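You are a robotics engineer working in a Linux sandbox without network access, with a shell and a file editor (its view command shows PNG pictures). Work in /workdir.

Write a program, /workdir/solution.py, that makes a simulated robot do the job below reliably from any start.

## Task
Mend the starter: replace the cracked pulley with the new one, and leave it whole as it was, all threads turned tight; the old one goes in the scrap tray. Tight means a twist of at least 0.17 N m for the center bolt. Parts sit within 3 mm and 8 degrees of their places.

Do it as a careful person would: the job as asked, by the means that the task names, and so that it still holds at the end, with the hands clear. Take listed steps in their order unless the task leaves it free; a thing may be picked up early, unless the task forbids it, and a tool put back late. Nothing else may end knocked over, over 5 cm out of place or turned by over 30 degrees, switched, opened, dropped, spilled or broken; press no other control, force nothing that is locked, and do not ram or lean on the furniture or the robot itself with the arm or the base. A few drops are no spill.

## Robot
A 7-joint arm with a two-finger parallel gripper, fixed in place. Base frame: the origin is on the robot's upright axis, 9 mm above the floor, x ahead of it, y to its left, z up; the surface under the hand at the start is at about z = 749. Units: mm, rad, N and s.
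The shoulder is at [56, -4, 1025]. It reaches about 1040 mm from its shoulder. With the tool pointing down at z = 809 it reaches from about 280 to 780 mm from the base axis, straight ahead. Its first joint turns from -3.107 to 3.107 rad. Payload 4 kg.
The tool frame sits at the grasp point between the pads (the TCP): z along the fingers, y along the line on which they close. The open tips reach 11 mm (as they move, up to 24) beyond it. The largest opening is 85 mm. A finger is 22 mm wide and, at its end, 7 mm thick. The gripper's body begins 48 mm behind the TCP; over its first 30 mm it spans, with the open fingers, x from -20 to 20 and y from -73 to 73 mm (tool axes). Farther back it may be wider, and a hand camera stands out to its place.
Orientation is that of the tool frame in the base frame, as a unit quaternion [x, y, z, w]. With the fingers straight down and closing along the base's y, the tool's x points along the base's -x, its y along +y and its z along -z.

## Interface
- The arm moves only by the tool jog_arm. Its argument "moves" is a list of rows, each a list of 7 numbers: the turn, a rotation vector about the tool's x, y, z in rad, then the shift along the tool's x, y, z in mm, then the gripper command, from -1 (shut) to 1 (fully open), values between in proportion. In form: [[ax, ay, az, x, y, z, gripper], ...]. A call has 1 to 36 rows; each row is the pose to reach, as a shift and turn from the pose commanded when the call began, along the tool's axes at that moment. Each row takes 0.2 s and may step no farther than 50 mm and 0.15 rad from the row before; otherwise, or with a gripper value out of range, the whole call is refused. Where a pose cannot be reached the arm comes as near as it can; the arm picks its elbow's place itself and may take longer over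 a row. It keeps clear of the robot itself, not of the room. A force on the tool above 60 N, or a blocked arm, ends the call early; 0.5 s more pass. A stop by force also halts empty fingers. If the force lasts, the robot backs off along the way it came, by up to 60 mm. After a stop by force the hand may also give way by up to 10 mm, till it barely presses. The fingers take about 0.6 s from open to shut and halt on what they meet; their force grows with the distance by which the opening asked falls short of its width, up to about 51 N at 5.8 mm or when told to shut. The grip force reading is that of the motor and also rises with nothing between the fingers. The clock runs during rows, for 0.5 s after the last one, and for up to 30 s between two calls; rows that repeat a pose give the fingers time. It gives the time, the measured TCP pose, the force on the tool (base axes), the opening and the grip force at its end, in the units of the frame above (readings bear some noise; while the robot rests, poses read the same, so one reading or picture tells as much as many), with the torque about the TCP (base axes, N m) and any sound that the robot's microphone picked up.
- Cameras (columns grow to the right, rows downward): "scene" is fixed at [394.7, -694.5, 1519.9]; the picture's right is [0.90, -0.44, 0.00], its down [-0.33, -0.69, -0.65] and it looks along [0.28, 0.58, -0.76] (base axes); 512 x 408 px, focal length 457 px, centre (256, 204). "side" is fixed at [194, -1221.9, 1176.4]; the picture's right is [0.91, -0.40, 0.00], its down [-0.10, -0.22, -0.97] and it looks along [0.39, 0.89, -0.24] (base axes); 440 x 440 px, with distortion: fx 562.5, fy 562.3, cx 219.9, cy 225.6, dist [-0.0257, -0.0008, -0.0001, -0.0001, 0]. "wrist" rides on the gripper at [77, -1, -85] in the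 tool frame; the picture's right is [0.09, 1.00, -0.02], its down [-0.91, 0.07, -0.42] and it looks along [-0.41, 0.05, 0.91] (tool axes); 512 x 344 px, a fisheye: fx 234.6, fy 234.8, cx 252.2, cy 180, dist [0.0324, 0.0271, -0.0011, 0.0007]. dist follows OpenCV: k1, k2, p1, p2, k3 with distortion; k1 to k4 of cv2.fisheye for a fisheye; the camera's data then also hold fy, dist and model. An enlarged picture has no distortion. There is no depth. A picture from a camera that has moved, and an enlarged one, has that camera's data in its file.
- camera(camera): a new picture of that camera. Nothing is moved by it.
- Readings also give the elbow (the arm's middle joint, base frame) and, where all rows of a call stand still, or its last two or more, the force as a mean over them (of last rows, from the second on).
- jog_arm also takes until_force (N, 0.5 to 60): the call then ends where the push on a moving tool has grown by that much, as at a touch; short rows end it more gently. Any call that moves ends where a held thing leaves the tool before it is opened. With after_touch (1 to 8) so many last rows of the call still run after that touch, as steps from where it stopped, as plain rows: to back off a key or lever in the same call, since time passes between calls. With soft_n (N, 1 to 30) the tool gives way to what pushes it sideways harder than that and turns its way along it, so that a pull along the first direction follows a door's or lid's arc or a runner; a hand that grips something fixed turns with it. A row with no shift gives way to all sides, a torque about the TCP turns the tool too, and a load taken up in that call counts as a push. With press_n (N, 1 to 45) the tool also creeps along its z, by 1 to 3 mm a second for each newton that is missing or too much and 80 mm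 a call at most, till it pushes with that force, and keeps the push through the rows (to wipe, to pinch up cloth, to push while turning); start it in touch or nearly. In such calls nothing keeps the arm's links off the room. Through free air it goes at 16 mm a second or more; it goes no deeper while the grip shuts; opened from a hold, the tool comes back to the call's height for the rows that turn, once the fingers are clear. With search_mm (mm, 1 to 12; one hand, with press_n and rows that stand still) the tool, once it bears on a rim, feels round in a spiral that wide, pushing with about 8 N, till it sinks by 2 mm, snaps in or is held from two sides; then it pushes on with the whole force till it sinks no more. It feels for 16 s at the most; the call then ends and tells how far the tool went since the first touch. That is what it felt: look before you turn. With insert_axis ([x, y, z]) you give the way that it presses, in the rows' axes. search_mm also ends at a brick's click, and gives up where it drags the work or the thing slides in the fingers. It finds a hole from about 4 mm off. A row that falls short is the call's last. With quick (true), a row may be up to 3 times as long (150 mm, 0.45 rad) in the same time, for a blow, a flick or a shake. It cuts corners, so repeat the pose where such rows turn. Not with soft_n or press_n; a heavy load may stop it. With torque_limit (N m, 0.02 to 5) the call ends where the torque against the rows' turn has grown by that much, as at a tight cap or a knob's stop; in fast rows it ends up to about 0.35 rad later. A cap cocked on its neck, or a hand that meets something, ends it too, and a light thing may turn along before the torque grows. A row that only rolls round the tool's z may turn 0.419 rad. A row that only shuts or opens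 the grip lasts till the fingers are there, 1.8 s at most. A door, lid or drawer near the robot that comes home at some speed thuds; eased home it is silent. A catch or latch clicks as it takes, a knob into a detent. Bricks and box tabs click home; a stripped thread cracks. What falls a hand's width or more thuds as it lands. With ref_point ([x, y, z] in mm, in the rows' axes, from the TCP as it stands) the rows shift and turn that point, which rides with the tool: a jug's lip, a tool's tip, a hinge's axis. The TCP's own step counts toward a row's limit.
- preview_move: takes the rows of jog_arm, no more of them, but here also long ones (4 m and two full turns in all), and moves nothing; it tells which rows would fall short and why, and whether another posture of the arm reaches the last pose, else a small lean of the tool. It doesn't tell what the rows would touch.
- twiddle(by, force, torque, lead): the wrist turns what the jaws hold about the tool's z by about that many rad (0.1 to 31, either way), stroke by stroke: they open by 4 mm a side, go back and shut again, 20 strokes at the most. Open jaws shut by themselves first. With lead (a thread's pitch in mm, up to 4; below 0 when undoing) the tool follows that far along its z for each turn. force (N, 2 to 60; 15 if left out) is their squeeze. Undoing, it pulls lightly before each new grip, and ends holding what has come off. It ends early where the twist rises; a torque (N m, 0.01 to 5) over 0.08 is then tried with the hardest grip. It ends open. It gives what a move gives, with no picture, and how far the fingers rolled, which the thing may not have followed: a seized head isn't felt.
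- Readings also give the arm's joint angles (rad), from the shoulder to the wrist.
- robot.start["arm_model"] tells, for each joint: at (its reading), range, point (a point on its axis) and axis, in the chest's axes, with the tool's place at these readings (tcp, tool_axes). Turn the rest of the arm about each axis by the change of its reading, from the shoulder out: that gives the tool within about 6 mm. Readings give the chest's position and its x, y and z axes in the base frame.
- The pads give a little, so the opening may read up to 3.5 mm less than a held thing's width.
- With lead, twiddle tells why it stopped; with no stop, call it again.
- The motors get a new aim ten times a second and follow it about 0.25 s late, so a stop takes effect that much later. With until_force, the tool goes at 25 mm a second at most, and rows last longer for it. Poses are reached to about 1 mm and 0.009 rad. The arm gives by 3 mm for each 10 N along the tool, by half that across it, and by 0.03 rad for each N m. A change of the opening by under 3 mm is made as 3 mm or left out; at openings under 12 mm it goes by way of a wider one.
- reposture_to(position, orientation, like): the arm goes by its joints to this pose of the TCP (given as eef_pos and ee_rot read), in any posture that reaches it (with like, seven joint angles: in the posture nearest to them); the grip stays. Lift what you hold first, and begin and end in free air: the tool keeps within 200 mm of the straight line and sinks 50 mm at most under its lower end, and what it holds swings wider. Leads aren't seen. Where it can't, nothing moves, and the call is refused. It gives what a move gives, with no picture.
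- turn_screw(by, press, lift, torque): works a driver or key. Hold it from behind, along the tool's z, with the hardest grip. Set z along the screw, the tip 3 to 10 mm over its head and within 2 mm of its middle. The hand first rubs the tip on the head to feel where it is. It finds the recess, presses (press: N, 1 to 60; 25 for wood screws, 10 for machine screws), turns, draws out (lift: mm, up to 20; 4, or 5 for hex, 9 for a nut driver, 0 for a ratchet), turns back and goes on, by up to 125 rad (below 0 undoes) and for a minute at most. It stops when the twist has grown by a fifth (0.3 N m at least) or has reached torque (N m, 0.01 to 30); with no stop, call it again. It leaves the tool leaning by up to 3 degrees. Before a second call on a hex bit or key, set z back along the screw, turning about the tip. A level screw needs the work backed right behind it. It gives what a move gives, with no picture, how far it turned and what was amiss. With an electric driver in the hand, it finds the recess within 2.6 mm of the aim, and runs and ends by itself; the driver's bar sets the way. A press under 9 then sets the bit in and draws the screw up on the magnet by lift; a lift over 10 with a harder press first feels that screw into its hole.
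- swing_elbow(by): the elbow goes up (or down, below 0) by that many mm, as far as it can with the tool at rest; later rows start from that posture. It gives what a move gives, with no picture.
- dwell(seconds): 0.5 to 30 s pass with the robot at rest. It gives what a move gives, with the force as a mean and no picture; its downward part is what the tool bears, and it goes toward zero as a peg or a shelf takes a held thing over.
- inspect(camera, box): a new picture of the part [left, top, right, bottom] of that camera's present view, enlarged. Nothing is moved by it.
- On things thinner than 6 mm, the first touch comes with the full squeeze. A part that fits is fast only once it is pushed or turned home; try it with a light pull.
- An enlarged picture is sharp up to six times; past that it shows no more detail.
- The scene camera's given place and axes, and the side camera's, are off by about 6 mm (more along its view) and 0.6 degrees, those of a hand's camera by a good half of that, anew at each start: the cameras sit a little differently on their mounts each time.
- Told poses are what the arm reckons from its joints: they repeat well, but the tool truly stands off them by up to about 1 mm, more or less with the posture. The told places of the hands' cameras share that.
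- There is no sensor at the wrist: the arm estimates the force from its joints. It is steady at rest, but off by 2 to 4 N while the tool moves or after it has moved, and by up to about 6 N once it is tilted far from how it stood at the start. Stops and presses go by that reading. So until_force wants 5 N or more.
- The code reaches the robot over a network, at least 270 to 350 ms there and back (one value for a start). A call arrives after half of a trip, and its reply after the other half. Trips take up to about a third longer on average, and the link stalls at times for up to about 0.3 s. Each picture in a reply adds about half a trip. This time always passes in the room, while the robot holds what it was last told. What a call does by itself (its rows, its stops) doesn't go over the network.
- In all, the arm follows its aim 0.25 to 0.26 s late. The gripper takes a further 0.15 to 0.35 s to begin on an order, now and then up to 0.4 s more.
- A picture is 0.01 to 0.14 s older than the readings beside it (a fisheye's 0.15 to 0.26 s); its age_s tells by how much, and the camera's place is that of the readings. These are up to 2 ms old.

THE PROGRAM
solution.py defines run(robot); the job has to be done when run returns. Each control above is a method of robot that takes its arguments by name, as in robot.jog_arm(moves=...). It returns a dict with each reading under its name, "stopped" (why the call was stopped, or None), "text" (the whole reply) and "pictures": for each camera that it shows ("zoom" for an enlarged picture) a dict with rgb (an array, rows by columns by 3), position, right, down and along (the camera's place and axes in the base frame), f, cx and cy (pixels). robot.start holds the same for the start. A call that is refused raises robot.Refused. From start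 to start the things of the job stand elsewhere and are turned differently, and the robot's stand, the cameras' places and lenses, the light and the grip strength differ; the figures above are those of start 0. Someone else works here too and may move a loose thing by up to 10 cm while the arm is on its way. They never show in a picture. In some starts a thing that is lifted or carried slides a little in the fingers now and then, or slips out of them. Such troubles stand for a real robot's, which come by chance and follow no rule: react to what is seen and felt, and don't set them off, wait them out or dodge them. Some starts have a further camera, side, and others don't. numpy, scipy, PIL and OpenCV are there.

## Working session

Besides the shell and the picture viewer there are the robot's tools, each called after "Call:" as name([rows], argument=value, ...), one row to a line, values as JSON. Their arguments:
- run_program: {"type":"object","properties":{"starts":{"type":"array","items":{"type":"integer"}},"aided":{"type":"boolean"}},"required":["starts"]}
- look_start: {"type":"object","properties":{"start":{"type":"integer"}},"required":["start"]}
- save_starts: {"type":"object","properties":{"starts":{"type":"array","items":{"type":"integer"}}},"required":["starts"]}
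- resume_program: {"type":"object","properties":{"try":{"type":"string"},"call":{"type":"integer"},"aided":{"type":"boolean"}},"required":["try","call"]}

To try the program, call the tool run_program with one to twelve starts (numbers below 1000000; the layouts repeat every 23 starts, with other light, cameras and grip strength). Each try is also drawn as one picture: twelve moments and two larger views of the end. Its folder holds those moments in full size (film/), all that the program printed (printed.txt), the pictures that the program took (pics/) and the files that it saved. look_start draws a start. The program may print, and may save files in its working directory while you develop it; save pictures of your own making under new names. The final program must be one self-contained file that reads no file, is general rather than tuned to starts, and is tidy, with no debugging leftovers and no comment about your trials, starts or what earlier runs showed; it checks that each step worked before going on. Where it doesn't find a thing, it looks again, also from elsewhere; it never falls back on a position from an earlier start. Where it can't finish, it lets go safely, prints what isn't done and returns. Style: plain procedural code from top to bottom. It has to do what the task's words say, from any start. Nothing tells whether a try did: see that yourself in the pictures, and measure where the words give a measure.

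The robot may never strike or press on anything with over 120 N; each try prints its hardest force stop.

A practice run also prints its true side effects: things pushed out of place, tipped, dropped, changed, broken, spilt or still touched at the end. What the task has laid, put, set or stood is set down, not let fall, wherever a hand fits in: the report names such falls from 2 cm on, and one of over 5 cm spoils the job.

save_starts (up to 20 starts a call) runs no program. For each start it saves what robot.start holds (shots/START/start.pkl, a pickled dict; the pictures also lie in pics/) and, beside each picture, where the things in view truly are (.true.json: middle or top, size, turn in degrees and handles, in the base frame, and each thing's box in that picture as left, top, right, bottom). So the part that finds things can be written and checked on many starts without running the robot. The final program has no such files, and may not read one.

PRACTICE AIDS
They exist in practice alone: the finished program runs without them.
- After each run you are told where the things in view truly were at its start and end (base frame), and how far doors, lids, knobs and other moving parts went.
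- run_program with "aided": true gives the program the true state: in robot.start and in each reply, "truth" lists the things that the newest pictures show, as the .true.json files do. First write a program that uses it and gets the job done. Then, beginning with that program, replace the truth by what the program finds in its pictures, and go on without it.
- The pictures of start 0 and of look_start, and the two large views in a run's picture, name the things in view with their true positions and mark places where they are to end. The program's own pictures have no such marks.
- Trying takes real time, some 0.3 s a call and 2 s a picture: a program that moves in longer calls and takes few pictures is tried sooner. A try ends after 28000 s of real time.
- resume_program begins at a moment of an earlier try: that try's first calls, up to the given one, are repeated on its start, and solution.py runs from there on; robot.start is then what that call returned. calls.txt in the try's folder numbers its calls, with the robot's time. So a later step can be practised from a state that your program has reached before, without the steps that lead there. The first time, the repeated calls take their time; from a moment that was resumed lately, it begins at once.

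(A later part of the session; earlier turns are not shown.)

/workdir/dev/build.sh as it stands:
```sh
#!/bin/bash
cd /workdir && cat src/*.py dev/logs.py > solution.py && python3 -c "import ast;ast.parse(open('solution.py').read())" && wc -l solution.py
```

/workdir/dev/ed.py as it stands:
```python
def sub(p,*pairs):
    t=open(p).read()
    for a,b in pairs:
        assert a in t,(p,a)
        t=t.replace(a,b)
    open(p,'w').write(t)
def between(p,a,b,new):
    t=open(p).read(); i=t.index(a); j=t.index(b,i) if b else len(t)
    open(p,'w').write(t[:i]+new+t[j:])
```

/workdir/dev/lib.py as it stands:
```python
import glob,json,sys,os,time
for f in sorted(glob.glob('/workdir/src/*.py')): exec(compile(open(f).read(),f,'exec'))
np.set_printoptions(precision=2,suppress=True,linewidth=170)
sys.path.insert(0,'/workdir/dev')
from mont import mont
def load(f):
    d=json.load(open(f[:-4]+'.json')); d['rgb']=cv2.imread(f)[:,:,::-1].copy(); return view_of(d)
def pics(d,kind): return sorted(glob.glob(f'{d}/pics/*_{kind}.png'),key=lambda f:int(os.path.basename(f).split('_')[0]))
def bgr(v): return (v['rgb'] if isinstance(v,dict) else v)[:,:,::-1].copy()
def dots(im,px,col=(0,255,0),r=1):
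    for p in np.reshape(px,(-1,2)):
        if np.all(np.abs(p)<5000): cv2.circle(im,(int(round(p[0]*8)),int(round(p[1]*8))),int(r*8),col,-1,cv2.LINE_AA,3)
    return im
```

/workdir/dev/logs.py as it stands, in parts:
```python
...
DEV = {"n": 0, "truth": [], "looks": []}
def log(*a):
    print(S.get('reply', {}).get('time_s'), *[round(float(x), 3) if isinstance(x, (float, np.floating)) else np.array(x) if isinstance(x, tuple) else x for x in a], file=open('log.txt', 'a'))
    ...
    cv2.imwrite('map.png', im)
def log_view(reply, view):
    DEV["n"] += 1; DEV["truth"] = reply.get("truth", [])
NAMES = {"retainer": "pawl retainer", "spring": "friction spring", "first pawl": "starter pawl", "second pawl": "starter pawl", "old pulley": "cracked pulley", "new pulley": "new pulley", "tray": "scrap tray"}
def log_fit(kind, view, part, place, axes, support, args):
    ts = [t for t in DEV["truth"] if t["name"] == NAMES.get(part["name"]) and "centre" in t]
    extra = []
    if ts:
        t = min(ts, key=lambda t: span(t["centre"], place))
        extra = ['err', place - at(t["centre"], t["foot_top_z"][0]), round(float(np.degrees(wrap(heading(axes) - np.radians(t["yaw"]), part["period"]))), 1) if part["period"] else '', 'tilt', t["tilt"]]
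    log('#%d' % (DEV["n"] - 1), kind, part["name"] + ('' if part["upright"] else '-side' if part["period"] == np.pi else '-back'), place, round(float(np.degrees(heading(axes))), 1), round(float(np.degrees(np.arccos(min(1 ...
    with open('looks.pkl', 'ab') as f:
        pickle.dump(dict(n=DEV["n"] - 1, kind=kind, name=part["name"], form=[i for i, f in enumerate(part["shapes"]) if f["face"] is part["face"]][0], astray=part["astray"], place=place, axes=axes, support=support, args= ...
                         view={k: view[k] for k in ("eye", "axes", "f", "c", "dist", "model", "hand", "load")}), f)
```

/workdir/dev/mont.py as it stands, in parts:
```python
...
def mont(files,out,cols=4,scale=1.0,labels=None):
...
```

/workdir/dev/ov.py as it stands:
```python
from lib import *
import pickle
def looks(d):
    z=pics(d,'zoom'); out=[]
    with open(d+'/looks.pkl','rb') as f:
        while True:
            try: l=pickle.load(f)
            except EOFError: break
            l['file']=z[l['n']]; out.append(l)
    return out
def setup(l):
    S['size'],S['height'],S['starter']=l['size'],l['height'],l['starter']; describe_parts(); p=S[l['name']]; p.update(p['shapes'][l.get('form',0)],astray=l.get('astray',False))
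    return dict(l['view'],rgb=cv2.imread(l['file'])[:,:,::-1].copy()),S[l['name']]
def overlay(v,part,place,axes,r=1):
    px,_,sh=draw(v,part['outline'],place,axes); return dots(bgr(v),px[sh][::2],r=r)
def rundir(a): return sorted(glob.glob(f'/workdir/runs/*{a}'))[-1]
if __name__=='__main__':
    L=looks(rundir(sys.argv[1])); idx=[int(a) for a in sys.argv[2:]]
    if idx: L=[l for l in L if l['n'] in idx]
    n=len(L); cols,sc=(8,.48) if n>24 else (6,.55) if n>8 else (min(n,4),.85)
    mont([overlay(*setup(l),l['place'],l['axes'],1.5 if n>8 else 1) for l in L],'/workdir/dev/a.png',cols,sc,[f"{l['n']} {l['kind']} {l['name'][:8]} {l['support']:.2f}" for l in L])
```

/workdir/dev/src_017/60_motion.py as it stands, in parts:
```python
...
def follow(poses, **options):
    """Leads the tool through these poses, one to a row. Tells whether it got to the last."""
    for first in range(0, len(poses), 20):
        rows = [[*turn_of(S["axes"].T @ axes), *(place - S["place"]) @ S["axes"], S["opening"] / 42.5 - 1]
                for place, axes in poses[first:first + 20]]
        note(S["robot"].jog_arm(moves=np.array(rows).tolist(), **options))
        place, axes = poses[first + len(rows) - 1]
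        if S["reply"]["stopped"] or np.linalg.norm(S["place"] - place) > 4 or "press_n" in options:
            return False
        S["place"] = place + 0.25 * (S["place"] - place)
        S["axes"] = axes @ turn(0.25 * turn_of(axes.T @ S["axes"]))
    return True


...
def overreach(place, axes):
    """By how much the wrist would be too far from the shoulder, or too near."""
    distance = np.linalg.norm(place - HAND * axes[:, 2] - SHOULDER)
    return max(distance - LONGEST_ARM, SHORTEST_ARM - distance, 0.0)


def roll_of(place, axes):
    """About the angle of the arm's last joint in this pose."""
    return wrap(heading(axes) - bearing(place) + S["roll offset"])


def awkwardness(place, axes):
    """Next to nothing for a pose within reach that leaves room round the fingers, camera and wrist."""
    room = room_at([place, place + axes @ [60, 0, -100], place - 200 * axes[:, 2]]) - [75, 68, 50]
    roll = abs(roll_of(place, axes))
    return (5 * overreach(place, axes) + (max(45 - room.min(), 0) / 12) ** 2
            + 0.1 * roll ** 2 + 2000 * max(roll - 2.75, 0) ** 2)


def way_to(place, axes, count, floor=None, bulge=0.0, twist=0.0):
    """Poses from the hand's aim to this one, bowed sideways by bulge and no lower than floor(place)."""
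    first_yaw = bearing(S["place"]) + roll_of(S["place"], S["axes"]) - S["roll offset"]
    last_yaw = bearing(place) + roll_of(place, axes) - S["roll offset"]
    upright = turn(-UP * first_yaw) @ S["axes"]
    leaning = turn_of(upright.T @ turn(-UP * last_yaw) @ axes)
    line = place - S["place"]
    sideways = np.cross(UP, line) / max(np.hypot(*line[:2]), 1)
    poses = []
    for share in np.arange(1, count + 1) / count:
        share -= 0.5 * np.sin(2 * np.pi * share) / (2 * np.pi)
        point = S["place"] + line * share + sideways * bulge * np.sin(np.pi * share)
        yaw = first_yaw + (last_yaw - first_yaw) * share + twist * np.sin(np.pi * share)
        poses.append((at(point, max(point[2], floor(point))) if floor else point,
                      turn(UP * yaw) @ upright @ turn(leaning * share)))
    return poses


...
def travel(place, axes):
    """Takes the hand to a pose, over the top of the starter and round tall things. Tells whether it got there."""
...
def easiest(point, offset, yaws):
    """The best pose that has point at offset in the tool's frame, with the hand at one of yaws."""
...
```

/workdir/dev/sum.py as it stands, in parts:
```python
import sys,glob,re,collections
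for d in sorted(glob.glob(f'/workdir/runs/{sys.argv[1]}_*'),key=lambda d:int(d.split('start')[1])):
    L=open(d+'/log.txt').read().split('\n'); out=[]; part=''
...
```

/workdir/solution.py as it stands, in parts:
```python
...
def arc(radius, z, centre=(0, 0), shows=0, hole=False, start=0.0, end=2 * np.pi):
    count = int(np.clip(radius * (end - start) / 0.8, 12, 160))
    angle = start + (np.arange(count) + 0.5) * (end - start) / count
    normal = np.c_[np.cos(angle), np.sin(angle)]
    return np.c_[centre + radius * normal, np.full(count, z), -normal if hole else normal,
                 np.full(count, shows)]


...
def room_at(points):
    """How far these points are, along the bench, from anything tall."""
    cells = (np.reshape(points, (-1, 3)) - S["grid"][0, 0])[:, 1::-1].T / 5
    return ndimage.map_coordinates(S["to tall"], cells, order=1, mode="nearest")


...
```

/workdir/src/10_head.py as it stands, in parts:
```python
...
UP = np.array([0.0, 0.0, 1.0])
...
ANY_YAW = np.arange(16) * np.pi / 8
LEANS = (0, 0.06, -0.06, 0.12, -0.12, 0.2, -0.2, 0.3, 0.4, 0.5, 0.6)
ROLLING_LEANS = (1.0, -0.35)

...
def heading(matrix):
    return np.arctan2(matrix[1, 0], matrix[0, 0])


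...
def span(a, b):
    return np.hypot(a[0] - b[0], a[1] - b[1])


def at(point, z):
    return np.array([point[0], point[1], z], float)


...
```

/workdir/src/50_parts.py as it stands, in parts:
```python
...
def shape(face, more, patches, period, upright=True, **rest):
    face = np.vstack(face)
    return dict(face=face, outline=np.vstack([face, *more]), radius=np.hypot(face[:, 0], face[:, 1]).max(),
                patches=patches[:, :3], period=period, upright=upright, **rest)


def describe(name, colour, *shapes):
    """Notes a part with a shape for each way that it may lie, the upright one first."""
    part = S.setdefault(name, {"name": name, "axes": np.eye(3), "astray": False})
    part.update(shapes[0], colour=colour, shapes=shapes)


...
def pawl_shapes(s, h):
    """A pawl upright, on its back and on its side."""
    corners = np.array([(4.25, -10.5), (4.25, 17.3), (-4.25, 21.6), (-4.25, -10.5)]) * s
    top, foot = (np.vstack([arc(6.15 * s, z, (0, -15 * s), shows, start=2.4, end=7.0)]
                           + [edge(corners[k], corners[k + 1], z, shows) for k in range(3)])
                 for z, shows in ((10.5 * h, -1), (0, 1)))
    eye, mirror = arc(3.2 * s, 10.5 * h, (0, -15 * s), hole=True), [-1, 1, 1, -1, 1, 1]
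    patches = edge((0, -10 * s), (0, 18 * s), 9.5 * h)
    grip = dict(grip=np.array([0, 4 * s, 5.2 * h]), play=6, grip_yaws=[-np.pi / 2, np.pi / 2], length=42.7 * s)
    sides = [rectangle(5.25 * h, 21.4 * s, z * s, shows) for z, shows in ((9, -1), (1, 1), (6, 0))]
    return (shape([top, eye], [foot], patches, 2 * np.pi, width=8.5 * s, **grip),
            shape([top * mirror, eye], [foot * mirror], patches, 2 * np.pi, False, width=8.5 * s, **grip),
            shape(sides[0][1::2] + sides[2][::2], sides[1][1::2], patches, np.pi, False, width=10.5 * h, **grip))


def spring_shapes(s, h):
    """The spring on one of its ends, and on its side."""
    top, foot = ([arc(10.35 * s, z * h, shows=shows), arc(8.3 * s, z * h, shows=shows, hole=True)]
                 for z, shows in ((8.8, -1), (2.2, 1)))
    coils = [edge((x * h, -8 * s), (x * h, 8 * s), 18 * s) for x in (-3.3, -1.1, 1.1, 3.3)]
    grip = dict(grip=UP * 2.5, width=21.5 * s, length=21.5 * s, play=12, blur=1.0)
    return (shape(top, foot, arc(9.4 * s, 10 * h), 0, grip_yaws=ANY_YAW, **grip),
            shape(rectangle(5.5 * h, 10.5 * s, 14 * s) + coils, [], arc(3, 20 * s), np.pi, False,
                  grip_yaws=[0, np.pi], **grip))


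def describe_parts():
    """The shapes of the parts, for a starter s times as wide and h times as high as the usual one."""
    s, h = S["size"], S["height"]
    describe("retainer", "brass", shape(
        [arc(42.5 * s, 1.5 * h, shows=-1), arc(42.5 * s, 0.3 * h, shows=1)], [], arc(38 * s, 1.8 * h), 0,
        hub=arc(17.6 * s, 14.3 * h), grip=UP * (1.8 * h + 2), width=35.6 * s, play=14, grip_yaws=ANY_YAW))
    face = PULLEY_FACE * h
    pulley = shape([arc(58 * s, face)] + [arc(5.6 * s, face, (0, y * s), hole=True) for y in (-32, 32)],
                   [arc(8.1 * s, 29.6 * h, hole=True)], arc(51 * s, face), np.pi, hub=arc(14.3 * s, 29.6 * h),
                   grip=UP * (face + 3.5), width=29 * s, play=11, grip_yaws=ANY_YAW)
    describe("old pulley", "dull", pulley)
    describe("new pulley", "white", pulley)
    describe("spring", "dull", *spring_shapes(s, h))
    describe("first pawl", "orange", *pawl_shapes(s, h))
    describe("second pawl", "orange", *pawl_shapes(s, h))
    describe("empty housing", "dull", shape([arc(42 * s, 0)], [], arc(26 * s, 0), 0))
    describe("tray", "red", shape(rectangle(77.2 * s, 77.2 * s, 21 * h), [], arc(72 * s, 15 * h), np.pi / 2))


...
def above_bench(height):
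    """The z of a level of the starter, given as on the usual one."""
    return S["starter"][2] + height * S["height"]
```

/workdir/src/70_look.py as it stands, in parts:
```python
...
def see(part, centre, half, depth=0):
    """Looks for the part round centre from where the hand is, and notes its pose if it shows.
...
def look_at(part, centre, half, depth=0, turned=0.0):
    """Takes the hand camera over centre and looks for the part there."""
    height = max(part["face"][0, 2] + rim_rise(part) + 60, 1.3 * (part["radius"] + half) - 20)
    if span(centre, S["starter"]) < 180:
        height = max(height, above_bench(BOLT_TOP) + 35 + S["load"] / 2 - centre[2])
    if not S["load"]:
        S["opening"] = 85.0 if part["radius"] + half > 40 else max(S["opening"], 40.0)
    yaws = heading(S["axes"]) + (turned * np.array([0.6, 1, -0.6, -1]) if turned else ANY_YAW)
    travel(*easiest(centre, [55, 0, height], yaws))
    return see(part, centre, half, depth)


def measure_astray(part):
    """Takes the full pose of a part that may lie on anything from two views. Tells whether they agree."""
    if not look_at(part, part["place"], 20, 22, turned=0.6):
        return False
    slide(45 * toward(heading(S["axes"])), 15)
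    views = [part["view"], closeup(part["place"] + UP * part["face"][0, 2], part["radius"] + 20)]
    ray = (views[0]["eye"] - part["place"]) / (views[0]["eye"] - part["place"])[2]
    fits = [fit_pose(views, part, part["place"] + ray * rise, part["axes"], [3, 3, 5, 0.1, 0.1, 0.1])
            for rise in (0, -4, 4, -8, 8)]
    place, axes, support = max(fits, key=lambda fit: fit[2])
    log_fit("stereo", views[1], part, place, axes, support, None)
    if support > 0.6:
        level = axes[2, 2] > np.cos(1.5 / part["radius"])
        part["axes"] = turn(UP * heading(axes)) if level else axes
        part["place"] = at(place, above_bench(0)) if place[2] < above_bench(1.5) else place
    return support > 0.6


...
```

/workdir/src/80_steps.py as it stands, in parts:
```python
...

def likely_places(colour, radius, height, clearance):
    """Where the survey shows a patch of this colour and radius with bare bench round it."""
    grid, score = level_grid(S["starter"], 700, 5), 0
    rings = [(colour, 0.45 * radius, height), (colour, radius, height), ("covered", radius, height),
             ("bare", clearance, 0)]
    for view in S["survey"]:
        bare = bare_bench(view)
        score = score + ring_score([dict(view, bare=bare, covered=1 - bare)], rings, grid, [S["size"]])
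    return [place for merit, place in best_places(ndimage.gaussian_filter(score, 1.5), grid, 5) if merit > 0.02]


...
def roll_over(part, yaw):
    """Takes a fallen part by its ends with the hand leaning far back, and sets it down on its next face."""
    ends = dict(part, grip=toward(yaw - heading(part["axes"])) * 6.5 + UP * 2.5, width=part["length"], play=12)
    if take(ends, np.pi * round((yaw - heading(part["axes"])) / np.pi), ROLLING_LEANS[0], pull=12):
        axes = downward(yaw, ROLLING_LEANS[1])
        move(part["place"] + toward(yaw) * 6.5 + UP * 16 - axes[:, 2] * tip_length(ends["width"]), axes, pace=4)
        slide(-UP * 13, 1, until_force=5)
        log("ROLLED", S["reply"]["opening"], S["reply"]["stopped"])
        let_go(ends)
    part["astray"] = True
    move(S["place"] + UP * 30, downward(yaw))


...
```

Call:
run_program(starts=[114,103,120], aided=true)

```text
start 114: the program ran to its end; ended at 1059 s after 368 calls; force stops 0; side effects: none; picture: runs/018_start114/film.png
truly, at the start (base frame, mm): new pulley middle [587.0, 110.0, 756.0], turned -10.0 degrees; starter pawl middle [657.0, -206.0, 784.0], turned -88.0 degrees; starter pawl middle [650.0, -143.0, 784.0], turned 92.0 degrees; pawl retainer middle [654.0, -175.0, 798.0], turned -88.0 degrees; center bolt middle [654.0, -175.0, 801.0], turned -88.0 degrees; cracked pulley middle [654.0, -175.0, 778.0], turned -88.0 degrees; scrap tray top [615.0, -427.0, 747.0], turned -68.0 degrees; paint can middle [436.0, -143.0, 817.0], turned 36.0 degrees
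truly, at the end (base frame, mm): new pulley middle [587.0, 110.0, 756.0], turned -10.0 degrees; starter pawl middle [452.0, -382.0, 748.0], turned -41.0 degrees; starter pawl middle [650.0, -143.0, 784.0], turned 92.0 degrees; friction spring middle [463.0, -486.0, 753.0], turned -45.0 degrees; pawl retainer middle [638.0, -15.0, 750.0], turned -89.0 degrees; center bolt middle [639.0, -15.0, 755.0], turned -96.0 degrees; cracked pulley middle [653.0, -175.0, 778.0], turned -88.0 degrees; scrap tray top [615.0, -427.0, 747.0], turned -68.0 degrees; leaflet middle [878.0, -169.0, 868.0], turned -100.0 degrees; cover gasket middle [669.0, 393.0, 754.0], turned -88.0 degrees; paint can middle [405.0, -151.0, 817.0], turned 44.0 degrees
Stopped, because the spring is nowhere to be seen. Not done: taking off the retainer, the spring, the pawls and the cracked pulley; fitting the new pulley; putting the pawls, the spring and the retainer back; tightening the center bolt; laying the cracked pulley in the scrap tray

start 103: the program ran to its end; ended at 1200 s after 432 calls; force stops 0; side effects: none; picture: runs/018_start103/film.png
truly, at the start (base frame, mm): new pulley middle [656.0, 207.0, 807.0], turned 89.0 degrees; starter pawl middle [672.0, -125.0, 839.0], turned -79.0 degrees; starter pawl middle [652.0, -51.0, 839.0], turned 101.0 degrees; pawl retainer middle [662.0, -88.0, 855.0], turned -79.0 degrees; center bolt middle [662.0, -88.0, 859.0], turned -79.0 degrees; cracked pulley middle [662.0, -88.0, 833.0], turned -79.0 degrees; scrap tray top [704.0, -341.0, 796.0], turned -54.0 degrees; mineral spirits bottle middle [462.0, -330.0, 918.0], turned 102.0 degrees; spray can middle [477.0, 125.0, 893.0], turned -150.0 degrees; scrap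 tray middle [704.0, -341.0, 803.0], turned -54.0 degrees
truly, at the end (base frame, mm): new pulley middle [656.0, 207.0, 807.0], turned 89.0 degrees; starter pawl middle [605.0, 324.0, 797.0], turned -32.0 degrees; starter pawl middle [652.0, -51.0, 839.0], turned 101.0 degrees; friction spring middle [422.0, -56.0, 803.0], turned -158.0 degrees; pawl retainer middle [463.0, -128.0, 799.0], turned -97.0 degrees; center bolt middle [463.0, -128.0, 805.0], turned -45.0 degrees; cracked pulley middle [662.0, -88.0, 833.0], turned -79.0 degrees; scrap tray top [704.0, -341.0, 796.0], turned -54.0 degrees; cover gasket middle [586.0, 528.0, 805.0], turned -79.0 degrees; spray can middle [477.0, 125.0, 893.0], turned -150.0 degrees; spark plug middle [445.0, 580.0, 841.0], turned -79.0 degrees; cover bolt middle [437.0, 625.0, 814.0], turned -79.0 degrees; leaflet middle [917.0, 90.0, 927.0], turned -79.0 degrees; valve cover middle [610.0, 712.0, 829.0], turned -82.0 degrees; cover bolt middle [428.0, 670.0, 814.0], turned -79.0 degrees
Stopped, because the spring is nowhere to be seen. Not done: taking off the retainer, the spring, the pawls and the cracked pulley; fitting the new pulley; putting the pawls, the spring and the retainer back; tightening the center bolt; laying the cracked pulley in the scrap tray

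start 120: the program ran to its end; ended at 1374 s after 452 calls; force stops 0; side effects: none; picture: runs/018_start120/film.png
truly, at the start (base frame, mm): new pulley middle [614.0, 350.0, 735.0], turned 138.0 degrees; starter pawl middle [655.0, 76.0, 766.0], turned -85.0 degrees; starter pawl middle [643.0, 148.0, 766.0], turned 95.0 degrees; pawl retainer middle [649.0, 112.0, 781.0], turned -85.0 degrees; center bolt middle [649.0, 112.0, 785.0], turned -85.0 degrees; cracked pulley middle [649.0, 112.0, 759.0], turned -85.0 degrees; scrap tray top [574.0, -142.0, 724.0], turned -106.0 degrees; chain lube can middle [426.0, 241.0, 812.0], turned 65.0 degrees; scrap tray middle [574.0, -142.0, 731.0], turned -106.0 degrees; leaflet middle [910.0, 83.0, 858.0], turned -92.0 degrees
truly, at the end (base frame, mm): new pulley middle [614.0, 350.0, 735.0], turned 138.0 degrees; starter pawl middle [569.0, -326.0, 726.0], turned -142.0 degrees; starter pawl middle [643.0, 148.0, 766.0], turned 95.0 degrees; friction spring middle [664.0, -32.0, 726.0], turned -88.0 degrees; pawl retainer middle [464.0, 33.0, 728.0], turned -102.0 degrees; center bolt middle [464.0, 32.0, 733.0], turned 92.0 degrees; cracked pulley middle [649.0, 112.0, 759.0], turned -85.0 degrees; scrap tray top [574.0, -142.0, 724.0], turned -106.0 degrees; paint can middle [774.0, -425.0, 803.0], turned -48.0 degrees; scrap tray middle [574.0, -142.0, 731.0], turned -106.0 degrees; fuel filter pack middle [497.0, -693.0, 779.0], turned 41.0 degrees
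truly, parts that move: brown parts box lid flap turns from 90 (shut) to 0 (open) degrees: 0 at the start, 0 to 0 on the way, 0 at the end
Stopped, because the first pawl has fallen over and could not be set upright. Not done: taking off the retainer, the spring, the pawls and the cracked pulley; fitting the new pulley; putting the pawls, the spring and the retainer back; tightening the center bolt; laying the cracked pulley in the scrap tray
```

```bash
cd /workdir; python3 dev/sum.py 018 | cut -c1-900; sed -n '/took first/,$p' runs/018_start114/log.txt | grep -v 'shift\|held\|grip\|at?\|lowered\|SEARCH' | cut -c1-150 | head -40
```

```text
103 Stopped, because the spring is nowhere to be seen :: cal4/5 h1.034 s1.088 off |ret |spr #12spr=0.59 |fir |fir |fir ROLLED 46.8 None SEAR SEAR |fir ROLLED 46.8 None SEAR SEAR |fir(W0.0) STUCK SEAR SEAR |fir |fir ROLLED 46.8 None SEAR SEAR |fir L3 p0:3 |fir(W44.0) ROLLED 42.0 stopped  SEAR UPRIGHT |spr |spr ROLLED 22.8 stopped  SEAR #56spr=0.0 #58spr=0.0 #60spr=0.0 #62spr=0.0 #64spr=0.0 #66spr=0.58 #67spr=0.51 #69spr=0.0 #72spr=0.5 #74spr=0.0 #76spr=0.0 #77spr=0.0 #78spr=0.0 #79spr=0.0 TROU
114 Stopped, because the spring is nowhere to be seen :: cal4/4 h0.881 s0.906 off |ret |spr |fir |fir |fir ROLLED 39.1 stopped  SEAR SEAR |fir #28slid L2 p0:2 |fir ROLLED 39.1 stopped  SEAR SEAR |fir ROLLED 38.8 None SEAR SEAR |fir ROLLED 38.0 None SEAR UPRIGHT |spr |spr ROLLED 19.6 stopped  SEAR #48spr=0.0 #50spr=0.0 #52spr=0.0 #54spr=0.0 #55spr=0.0 #56spr=0.0 #58spr=0.0 #61spr=0.52 #64spr=0.45 #66spr=0.0 #67spr=0.0 #68spr=0.0 TROU
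120 Stopped, because the first pawl has fallen over and could not be set upright :: cal4/4 h0.98 s1.037 off |ret |spr |fir |fir |fir ROLLED 44.4 None SEAR SEAR |fir L3 p0:3 |fir ROLLED 44.9 None SEAR SEAR |fir(W41.1) STUCK SEAR SEAR |fir(W41.1) STUCK SEAR SEAR |fir |fir(W41.1) STUCK SEAR SEAR |fir |fir(W41.1) STUCK SEAR SEAR |fir |fir(W41.1) STUCK SEAR SEAR |fir |fir(W41.1) STUCK SEAR TROU
460.7 took first pawl 7.6 7.702 [-0.03  0.15 -0.24]
489.3 #18 see first pawl [ 458.86 -488.21  742.69] -117.7 0.0 sup 0.96 err [-0.14  0.79 -0.31] 0.3 tilt 0
491.4 #19 see first pawl [ 458.75 -488.01  742.69] -117.7 0.0 sup 0.97 err [-0.25  0.99 -0.31] 0.3 tilt 0
498.9 took first pawl 7.6 7.702 [-0.16 -0.11  0.14]
524.5 #21 see first pawl [ 448.72 -378.92  742.69] -44.5 0.0 sup 0.95 err [-0.28  1.08 -0.31] 0.5 tilt 0
539.7 took first pawl 39.1 38.694 [ 0.1  -0.3   0.53]
549.8 ROLLED 39.1 stopped in row 14: the force on the tool changed by as much as was asked; the commanded pose now lies on the row's line, as far alon
557.5 #22 see first pawl-side [ 451.07 -377.77  743.95] -43.2 1.8 sup 0.99 err [0.07 1.23 2.95] 89.8 tilt 90
574.9 #23 see first pawl-side [ 450.73 -377.76  744.17] -43.5 7.2 sup 0.99 err [-0.27  1.24  3.17] 89.5 tilt 90
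582.1 #24 stereo first pawl-side [ 449.92 -378.02  740.8 ] -43.4 5.7 sup 0.7 err [-1.08  0.98 -0.2 ] 89.6 tilt 90
585.3 #25 see first pawl-side [ 451.07 -377.69  743.81] -43.1 1.1 sup 0.99 err [0.07 1.31 2.81] 89.9 tilt 90
602.1 #26 see first pawl-side [ 450.73 -377.52  743.64] -43.4 5.9 sup 0.98 err [-0.27  1.48  2.64] 89.6 tilt 90
609.7 #27 stereo first pawl-side [ 449.8  -378.26  741.87] -43.2 5.8 sup 0.68 err [-1.2   0.74  0.87] 89.8 tilt 90
621.5 took first pawl 10.1 9.247 [0.02 0.27 0.6 ]
627.2 #28 slid first pawl-side [ 449.28 -380.87  781.71] -44.6 0.4 sup 1.0 err [ 0.28 -0.87  1.71] -2.6 tilt 85
638.8 pressed 0 [ 0.43 -0.4   2.2 ] [-2.1, 4.1, 7.6]
647.2 #29 see first pawl-side [ 448.54 -378.04  742.69] -43.6 0.0 sup 0.95 err [-0.46  0.96  1.69] -89.6 tilt 90
664.1 took first pawl 39.1 38.694 [0.31 0.06 0.32]
674.4 ROLLED 39.1 stopped in row 14: the force on the tool changed by as much as was asked; the commanded pose now lies on the row's line, as far alon
682.3 #30 see first pawl-back [ 452.56 -378.86  742.77] -42.9 3.3 sup 0.97 err [-0.44  1.14 -0.23] -178.9 tilt 180
699.9 #31 see first pawl-back [ 453.07 -379.71  742.64] -43.0 0.3 sup 0.98 err [ 0.07  0.29 -0.36] -179.0 tilt 180
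707.5 #32 stereo first pawl-back [ 452.87 -379.9   742.53] -42.7 0.4 sup 0.98 err [-0.13  0.1  -0.47] -178.7 tilt 180
710.7 #33 see first pawl-back [ 452.02 -379.06  742.46] -42.8 3.4 sup 0.97 err [-0.98  0.94 -0.54] -178.8 tilt 180
728.3 #34 see first pawl-back [ 452.18 -378.78  742.23] -42.9 7.7 sup 0.98 err [-0.82  1.22 -0.77] -178.9 tilt 180
736.1 #35 stereo first pawl-back [ 452.77 -379.64  742.68] -42.2 1.9 sup 0.88 err [-0.23  0.36 -0.32] -178.2 tilt 180
746.3 took first pawl 38.8 38.694 [ 0.08 -0.71  0.53]
756.2 ROLLED 38.8 None
763.9 #36 see first pawl-side [ 453.76 -380.49  741.92] -49.5 1.5 sup 0.98 err [-0.24  0.51 -0.08] -89.5 tilt 90
780.6 #37 see first pawl-side [ 453.36 -379.91  741.23] -49.8 5.3 sup 0.97 err [-0.64  1.09 -0.77] -89.8 tilt 90
787.9 #38 stereo first pawl-side [ 453.28 -380.07  741.74] -49.8 5.8 sup 0.73 err [-0.72  0.93 -0.26] -89.8 tilt 90
792.5 #39 see first pawl-side [ 453.66 -380.68  742.65] -49.4 2.1 sup 0.99 err [-0.34  0.32  0.65] -89.4 tilt 90
809.1 #40 see first pawl-side [ 453.41 -380.23  741.9 ] -49.7 4.1 sup 0.98 err [-0.59  0.77 -0.1 ] -89.7 tilt 90
816.6 #41 stereo first pawl-side [ 453.15 -380.33  740.86] -49.6 4.5 sup 0.73 err [-0.85  0.67 -1.14] -89.6 tilt 90
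828.9 took first pawl 38.0 38.694 [0.86 1.43 1.63]
838.8 ROLLED 38.0 None
847.0 #42 see first pawl [ 451.53 -380.79  742.33] -39.9 5.4 sup 0.96 err [-0.47  1.21 -0.67] 1.1 tilt 0
864.3 #43 see first pawl [ 452.27 -381.56  741.6 ] -40.1 0.7 sup 0.98 err [ 0.27  0.44 -1.4 ] 0.9 tilt 0
871.7 #44 stereo first pawl [ 452.2  -381.67  741.67] -40.0 0.4 sup 0.92 err [ 0.2   0.33 -1.33] 1.0 tilt 0
871.7 UPRIGHT
881.0 #45 see spring [688.56  65.85 742.69] 5.8 0.0 sup 0.88 err [-0.44  0.85 -0.31]  tilt 0
```

```bash
cd /workdir/dev; grep 'took first\|stereo' ../runs/018_start120/log.txt | cut -c1-140 | sed -n 9,16p; grep '#5[0-9]\|#4[6-9]' ../runs/018_start114/log.txt | cut -c1-140 | head -8;  python3 - <<'EOF'
from ov import *
d='/workdir/runs/018_start114'
L=looks(d)
print([(l['n'],t['centre'][:2]) for l in L for t in l['truth'] if t['name']=='paint can' and 'centre' in t])
print([(l['n'],l['view']['hand'][0].round().tolist(),round(np.degrees(heading(l['view']['hand'][1])))) for l in L if l['n']>=46])
z=pics(d,'zoom'); z2=pics('/workdir/runs/018_start103','zoom')
m=cv2.resize(cv2.imread(d+'/map.png'),(512,512),interpolation=0)
mont([z[47],z[48],z[49],z2[55],z2[56],z2[57],m,d+'/pics/000_scene.png'],'a.png',4,.7)
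EOF
head -5 ../runs/018_start114/calls.txt | cut -c1-200
```

```text
747.4 #35 stereo first pawl-back [ 570.84 -327.4   719.87] 46.3 1.1 sup 0.91 err [-0.16 -0.4  -1.13] -179.7 tilt 180
760.6 took first pawl 41.1 44.281 [ 0.29 -0.26  0.46]
798.2 #38 stereo first pawl-back [ 573.04 -325.12  719.53] 40.2 0.4 sup 0.96 err [ 0.04 -0.12 -1.47] -179.8 tilt 180
828.6 #41 stereo first pawl-back [ 573.   -325.02  720.5 ] 40.0 1.2 sup 0.83 err [ 0.   -0.02 -0.5 ] -180.0 tilt 180
842.4 took first pawl 41.1 44.281 [ 0.11 -0.11  0.46]
879.4 #44 stereo first pawl-back [ 574.71 -322.54  720.43] 33.4 1.0 sup 0.98 err [ 0.71 -0.54 -0.57] -179.6 tilt 180
910.2 #47 stereo first pawl-back [ 574.74 -322.49  721.27] 33.5 1.1 sup 0.91 err [ 0.74 -0.49  0.27] -179.5 tilt 180
925.4 took first pawl 8.8 8.815 [ 0.04 -0.27 -0.09]
912.4 #46 held spring [ 454.12 -484.6   780.59] 44.9 0.0 sup 0.83 err [ 0.12  0.4  -0.41]  tilt 0
929.4 #47 see spring [ 455.2  -484.27  742.69] 44.9 0.0 sup 0.88 err [ 0.2   0.73 -0.31]  tilt 0
961.2 #48 see spring [ 455.2  -484.27  773.52] 44.9 0.0 sup 0.0 err [-7.8   1.73 34.52]  tilt 90
965.8 #49 see spring-side [ 520.42 -428.04  788.78] 24.2 8.6 sup 0.69 err [57.42 57.96 49.78] 69.2 tilt 90
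968.7 #50 see spring-side [ 520.42 -428.04  788.78] 24.2 8.6 sup 0.0
972.4 #51 see spring-side [ 561.48 -470.59  721.12] 23.3 6.3 sup 0.67 err [ 98.48  15.41 -17.88] 68.3 tilt 90
977.0 #52 see spring-side [ 561.48 -470.59  721.12] 23.3 6.3 sup 0.0
982.1 #53 see spring-side [ 545.51 -432.31  726.66] 20.4 5.4 sup 0.7 err [ 82.51  53.69 -12.34] 65.4 tilt 90
[(0, [436.0, -143.0]), (2, [436.0, -143.0]), (3, [436.0, -143.0]), (4, [436.0, -143.0]), (5, [436.0, -143.0]), (6, [436.0, -143.0]), (7, [436.0, -143.0]), (8, [436.0, -143.0]), (9, [436.0, -143.0]), (10, [436.0, -143.0]), (11, [436.0, -143.0]), (12, [436.0, -143.0]), (13, [436.0, -143.0]), (14, [436.0, -143.0]), (15, [436.0, -143.0]), (16, [436.0, -143.0]), (17, [436.0, -143.0]), (18, [436.0, -143.0]), (19, [436.0, -143.0]), (20, [436.0, -143.0]), (21, [436.0, -143.0]), (22, [436.0, -143.0]), (23, [436.0, -143.0]), (24, [436.0, -143.0]), (25, [436.0, -143.0]), (26, [436.0, -143.0]), (27, [436.0, -143.0]), (28, [436.0, -143.0]), (28, [436.0, -143.0]), (29, [436.0, -143.0]), (30, [436.0, -143.0]), (31, [436.0, -143.0]), (32, [436.0, -143.0]), (33, [436.0, -143.0]), (34, [436.0, -143.0]), (35, [436.0, -143.0]), (36, [436.0, -143.0]), (37, [436.0, -143.0]), (38, [436.0, -143.0]), (39, [436.0, -143.0]), (40, [436.0, -143.0]), (41, [436.0, -143.0]), (42, [436.0, -143.0]), (43, [436.0, -143.0]), (44, [436.0, -143.0]), (45, [436.0, -143.0]), (46, [436.0, -143.0]), (47, [436.0, -143.0]), (48, [436.0, -143.0]), (49, [436.0, -143.0]), (50, [436.0, -143.0]), (51, [436.0, -143.0]), (52, [436.0, -143.0]), (53, [436.0, -143.0]), (54, [436.0, -143.0]), (55, [436.0, -143.0]), (56, [436.0, -143.0]), (57, [436.0, -143.0]), (58, [436.0, -143.0]), (59, [436.0, -143.0]), (60, [436.0, -143.0]), (61, [436.0, -143.0]), (62, [436.0, -143.0]), (63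, [436.0, -143.0]), (64, [436.0, -143.0]), (65, [436.0, -143.0]), (66, [406.0, -150.0]), (67, [405.0, -151.0]), (68, [405.0, -151.0])]
[(46, [454.0, -484.0, 807.0], -68), (47, [433.0, -433.0, 810.0], -68), (48, [400.0, -494.0, 841.0], 11), (49, [405.0, -462.0, 916.0], -24), (50, [465.0, -425.0, 863.0], -3), (51, [411.0, -451.0, 917.0], -38), (52, [509.0, -454.0, 794.0], -17), (53, [392.0, -380.0, 917.0], -51), (54, [498.0, -404.0, 800.0], -31), (55, [455.0, -536.0, 916.0], -65), (56, [549.0, -452.0, 916.0], -30), (57, [482.0, -327.0, 917.0], 27), (58, [574.0, -272.0, 864.0], 61), (59, [659.0, -228.0, 916.0], 96), (60, [640.0, -232.0, 847.0], 75), (61, [651.0, -189.0, 847.0], 75), (62, [638.0, -51.0, 915.0], 109), (63, [642.0, -77.0, 846.0], 89), (64, [643.0, -32.0, 846.0], 89), (65, [503.0, 16.0, 914.0], 146), (66, [479.0, -54.0, 872.0], 167), (67, [635.0, 117.0, 917.0], 132), (68, [757.0, 61.0, 917.0], 75)]
1 3.2 s jog_arm
2 12.1 s reposture_to
3 13.6 s jog_arm
4 13.9 s camera
5 17.3 s jog_arm
```

View /workdir/dev/a.png

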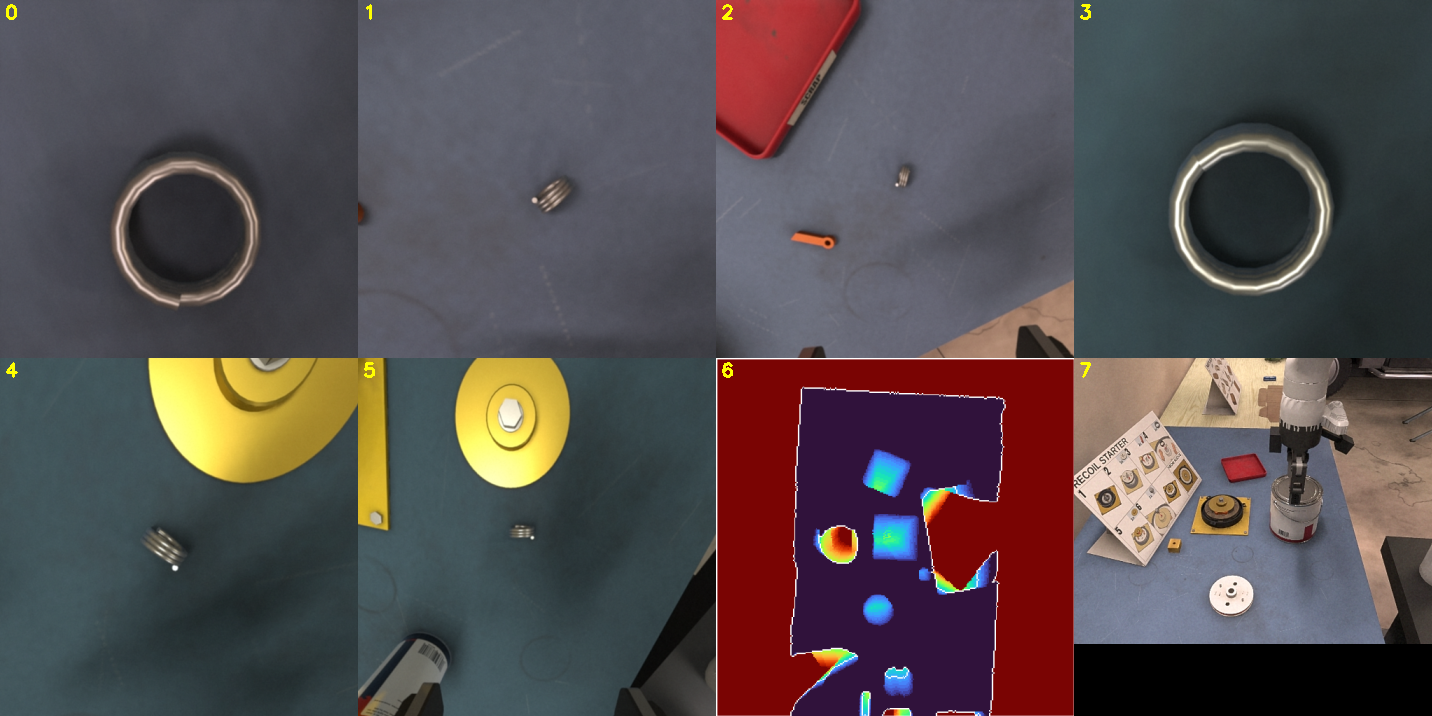

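```bash
cd /workdir; cat > /tmp/e9.py <<'EOF'
import sys; sys.path.insert(0,'/workdir/dev')
from ed import *
between('src/50_parts.py','def spring_shapes(','def describe_parts(','')
sub('src/50_parts.py',('''    describe("spring", "dull", *spring_shapes(s, h))
''','''    top, foot = ([arc(10.35 * s, z * h, shows=shows), arc(8.3 * s, z * h, shows=shows, hole=True)]
                 for z, shows in ((8.8, -1), (2.2, 1)))
    describe("spring", "dull", shape(top, foot, arc(9.4 * s, 10 * h), 0, blur=1.0,
                                     grip=UP * 2.5, width=21.5 * s, play=12, grip_yaws=ANY_YAW))
'''),(', length=42.7 * s',', length=41.5 * s'))
sub('src/10_head.py',('(1.0, -0.35)','(1.0, -0.3)'))
sub('src/80_steps.py',('* 6.5 + UP * 2.5, width=part["length"], play=12','* 9 + UP * 2.5, width=part["length"], play=13'))
between('src/60_motion.py','def awkwardness(','def way_to(','''def clearance(place, axes):
    """The least room between anything tall and the fingers, the camera or the wrist in this pose."""
    return min(room_at([place, place + axes @ [60, 0, -100], place - 200 * axes[:, 2]]) - [75, 68, 50])


def awkwardness(place, axes):
    """Next to nothing for a pose within reach that has room round it."""
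    roll = abs(roll_of(place, axes))
    return (5 * overreach(place, axes) + (max(45 - clearance(place, axes), 0) / 12) ** 2
            + 0.1 * roll ** 2 + 2000 * max(roll - 2.75, 0) ** 2)


''')
sub('src/70_look.py',('''    travel(*easiest(centre, [55, 0, height], yaws))
    return see(part, centre, half, depth)
''','''    pose = easiest(centre, [55, 0, height], yaws)
    if clearance(*pose) < 15:
        pose = easiest(centre, [55, 0, height], ANY_YAW)
    if clearance(*pose) < 0 and part["astray"]:
        return False
    travel(*pose)
    return see(part, centre, half, depth)
'''),
('''        part["place"] = at(place, above_bench(0)) if place[2] < above_bench(1.5) else place
''','''        part["astray"] = not level or place[2] > above_bench(1.5)
        part["place"] = at(place, max(place[2], above_bench(0)) if part["astray"] else above_bench(0))
'''))
sub('src/80_steps.py',('height, clearance):','height, margin):'),('("bare", clearance, 0)','("bare", margin, 0)'))
sub('src/60_motion.py',('''    for first in range(0, len(poses), 20):
''','''    log_room(poses)
    for first in range(0, len(poses), 20):
'''))
open('dev/logs.py','a').write('''def log_room(poses):
    if "grid" in S:
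        c = min([clearance(*p) for p in poses if p[0][2] < above_bench(260)] + [99])
        if c < min(DEV.get("room", 15), 15) - 2: DEV["room"] = c; log("ROOM", round(c))
''')
EOF
python3 /tmp/e9.py; dev/build.sh; cat dev/inject.py >> solution.py; echo 'SEED = 1; DROPS = {"spring": 1, "first pawl": 0.5, "second pawl": 0.5}' >> solution.py
cat > dev/drops.py <<'EOF'
import sys
from ov import *
exec(open('/workdir/dev/logs.py').read().split('def log_fit')[0].split('def log_view')[1].split('\n',2)[2])
for d in sorted(glob.glob(f'/workdir/runs/{sys.argv[1]}_*')):
    T={l['n']:l for l in looks(d)}; lines=open(d+'/log.txt').read().split('\n'); out=[]
    for i,l in enumerate(lines):
        if ' DROP ' in l or 'left the tool' in l:
            nx=[x for x in lines[i:] if ' #' in x]
            if not nx: continue
            k=T[int(nx[0].split()[1][1:])]; ts=[t for t in k['truth'] if t['name']==NAMES[k['name']] and 'centre' in t]
            if ts:
                t=max(ts,key=lambda t:t['tilt']-span(t['centre'],k['args'][0] if k['args'] else k['place'])/10)
                out.append(f"{k['name'][:3]} {' '.join(l.split()[2:4])[:9]}>r{span(t['centre'],k['starter']):.0f} z{t['foot_top_z'][0]-k['starter'][2]:.0f} t{t['tilt']}")
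    print(d.split('start')[1],'; '.join(out))
EOF
```

```text
1287 solution.py
```

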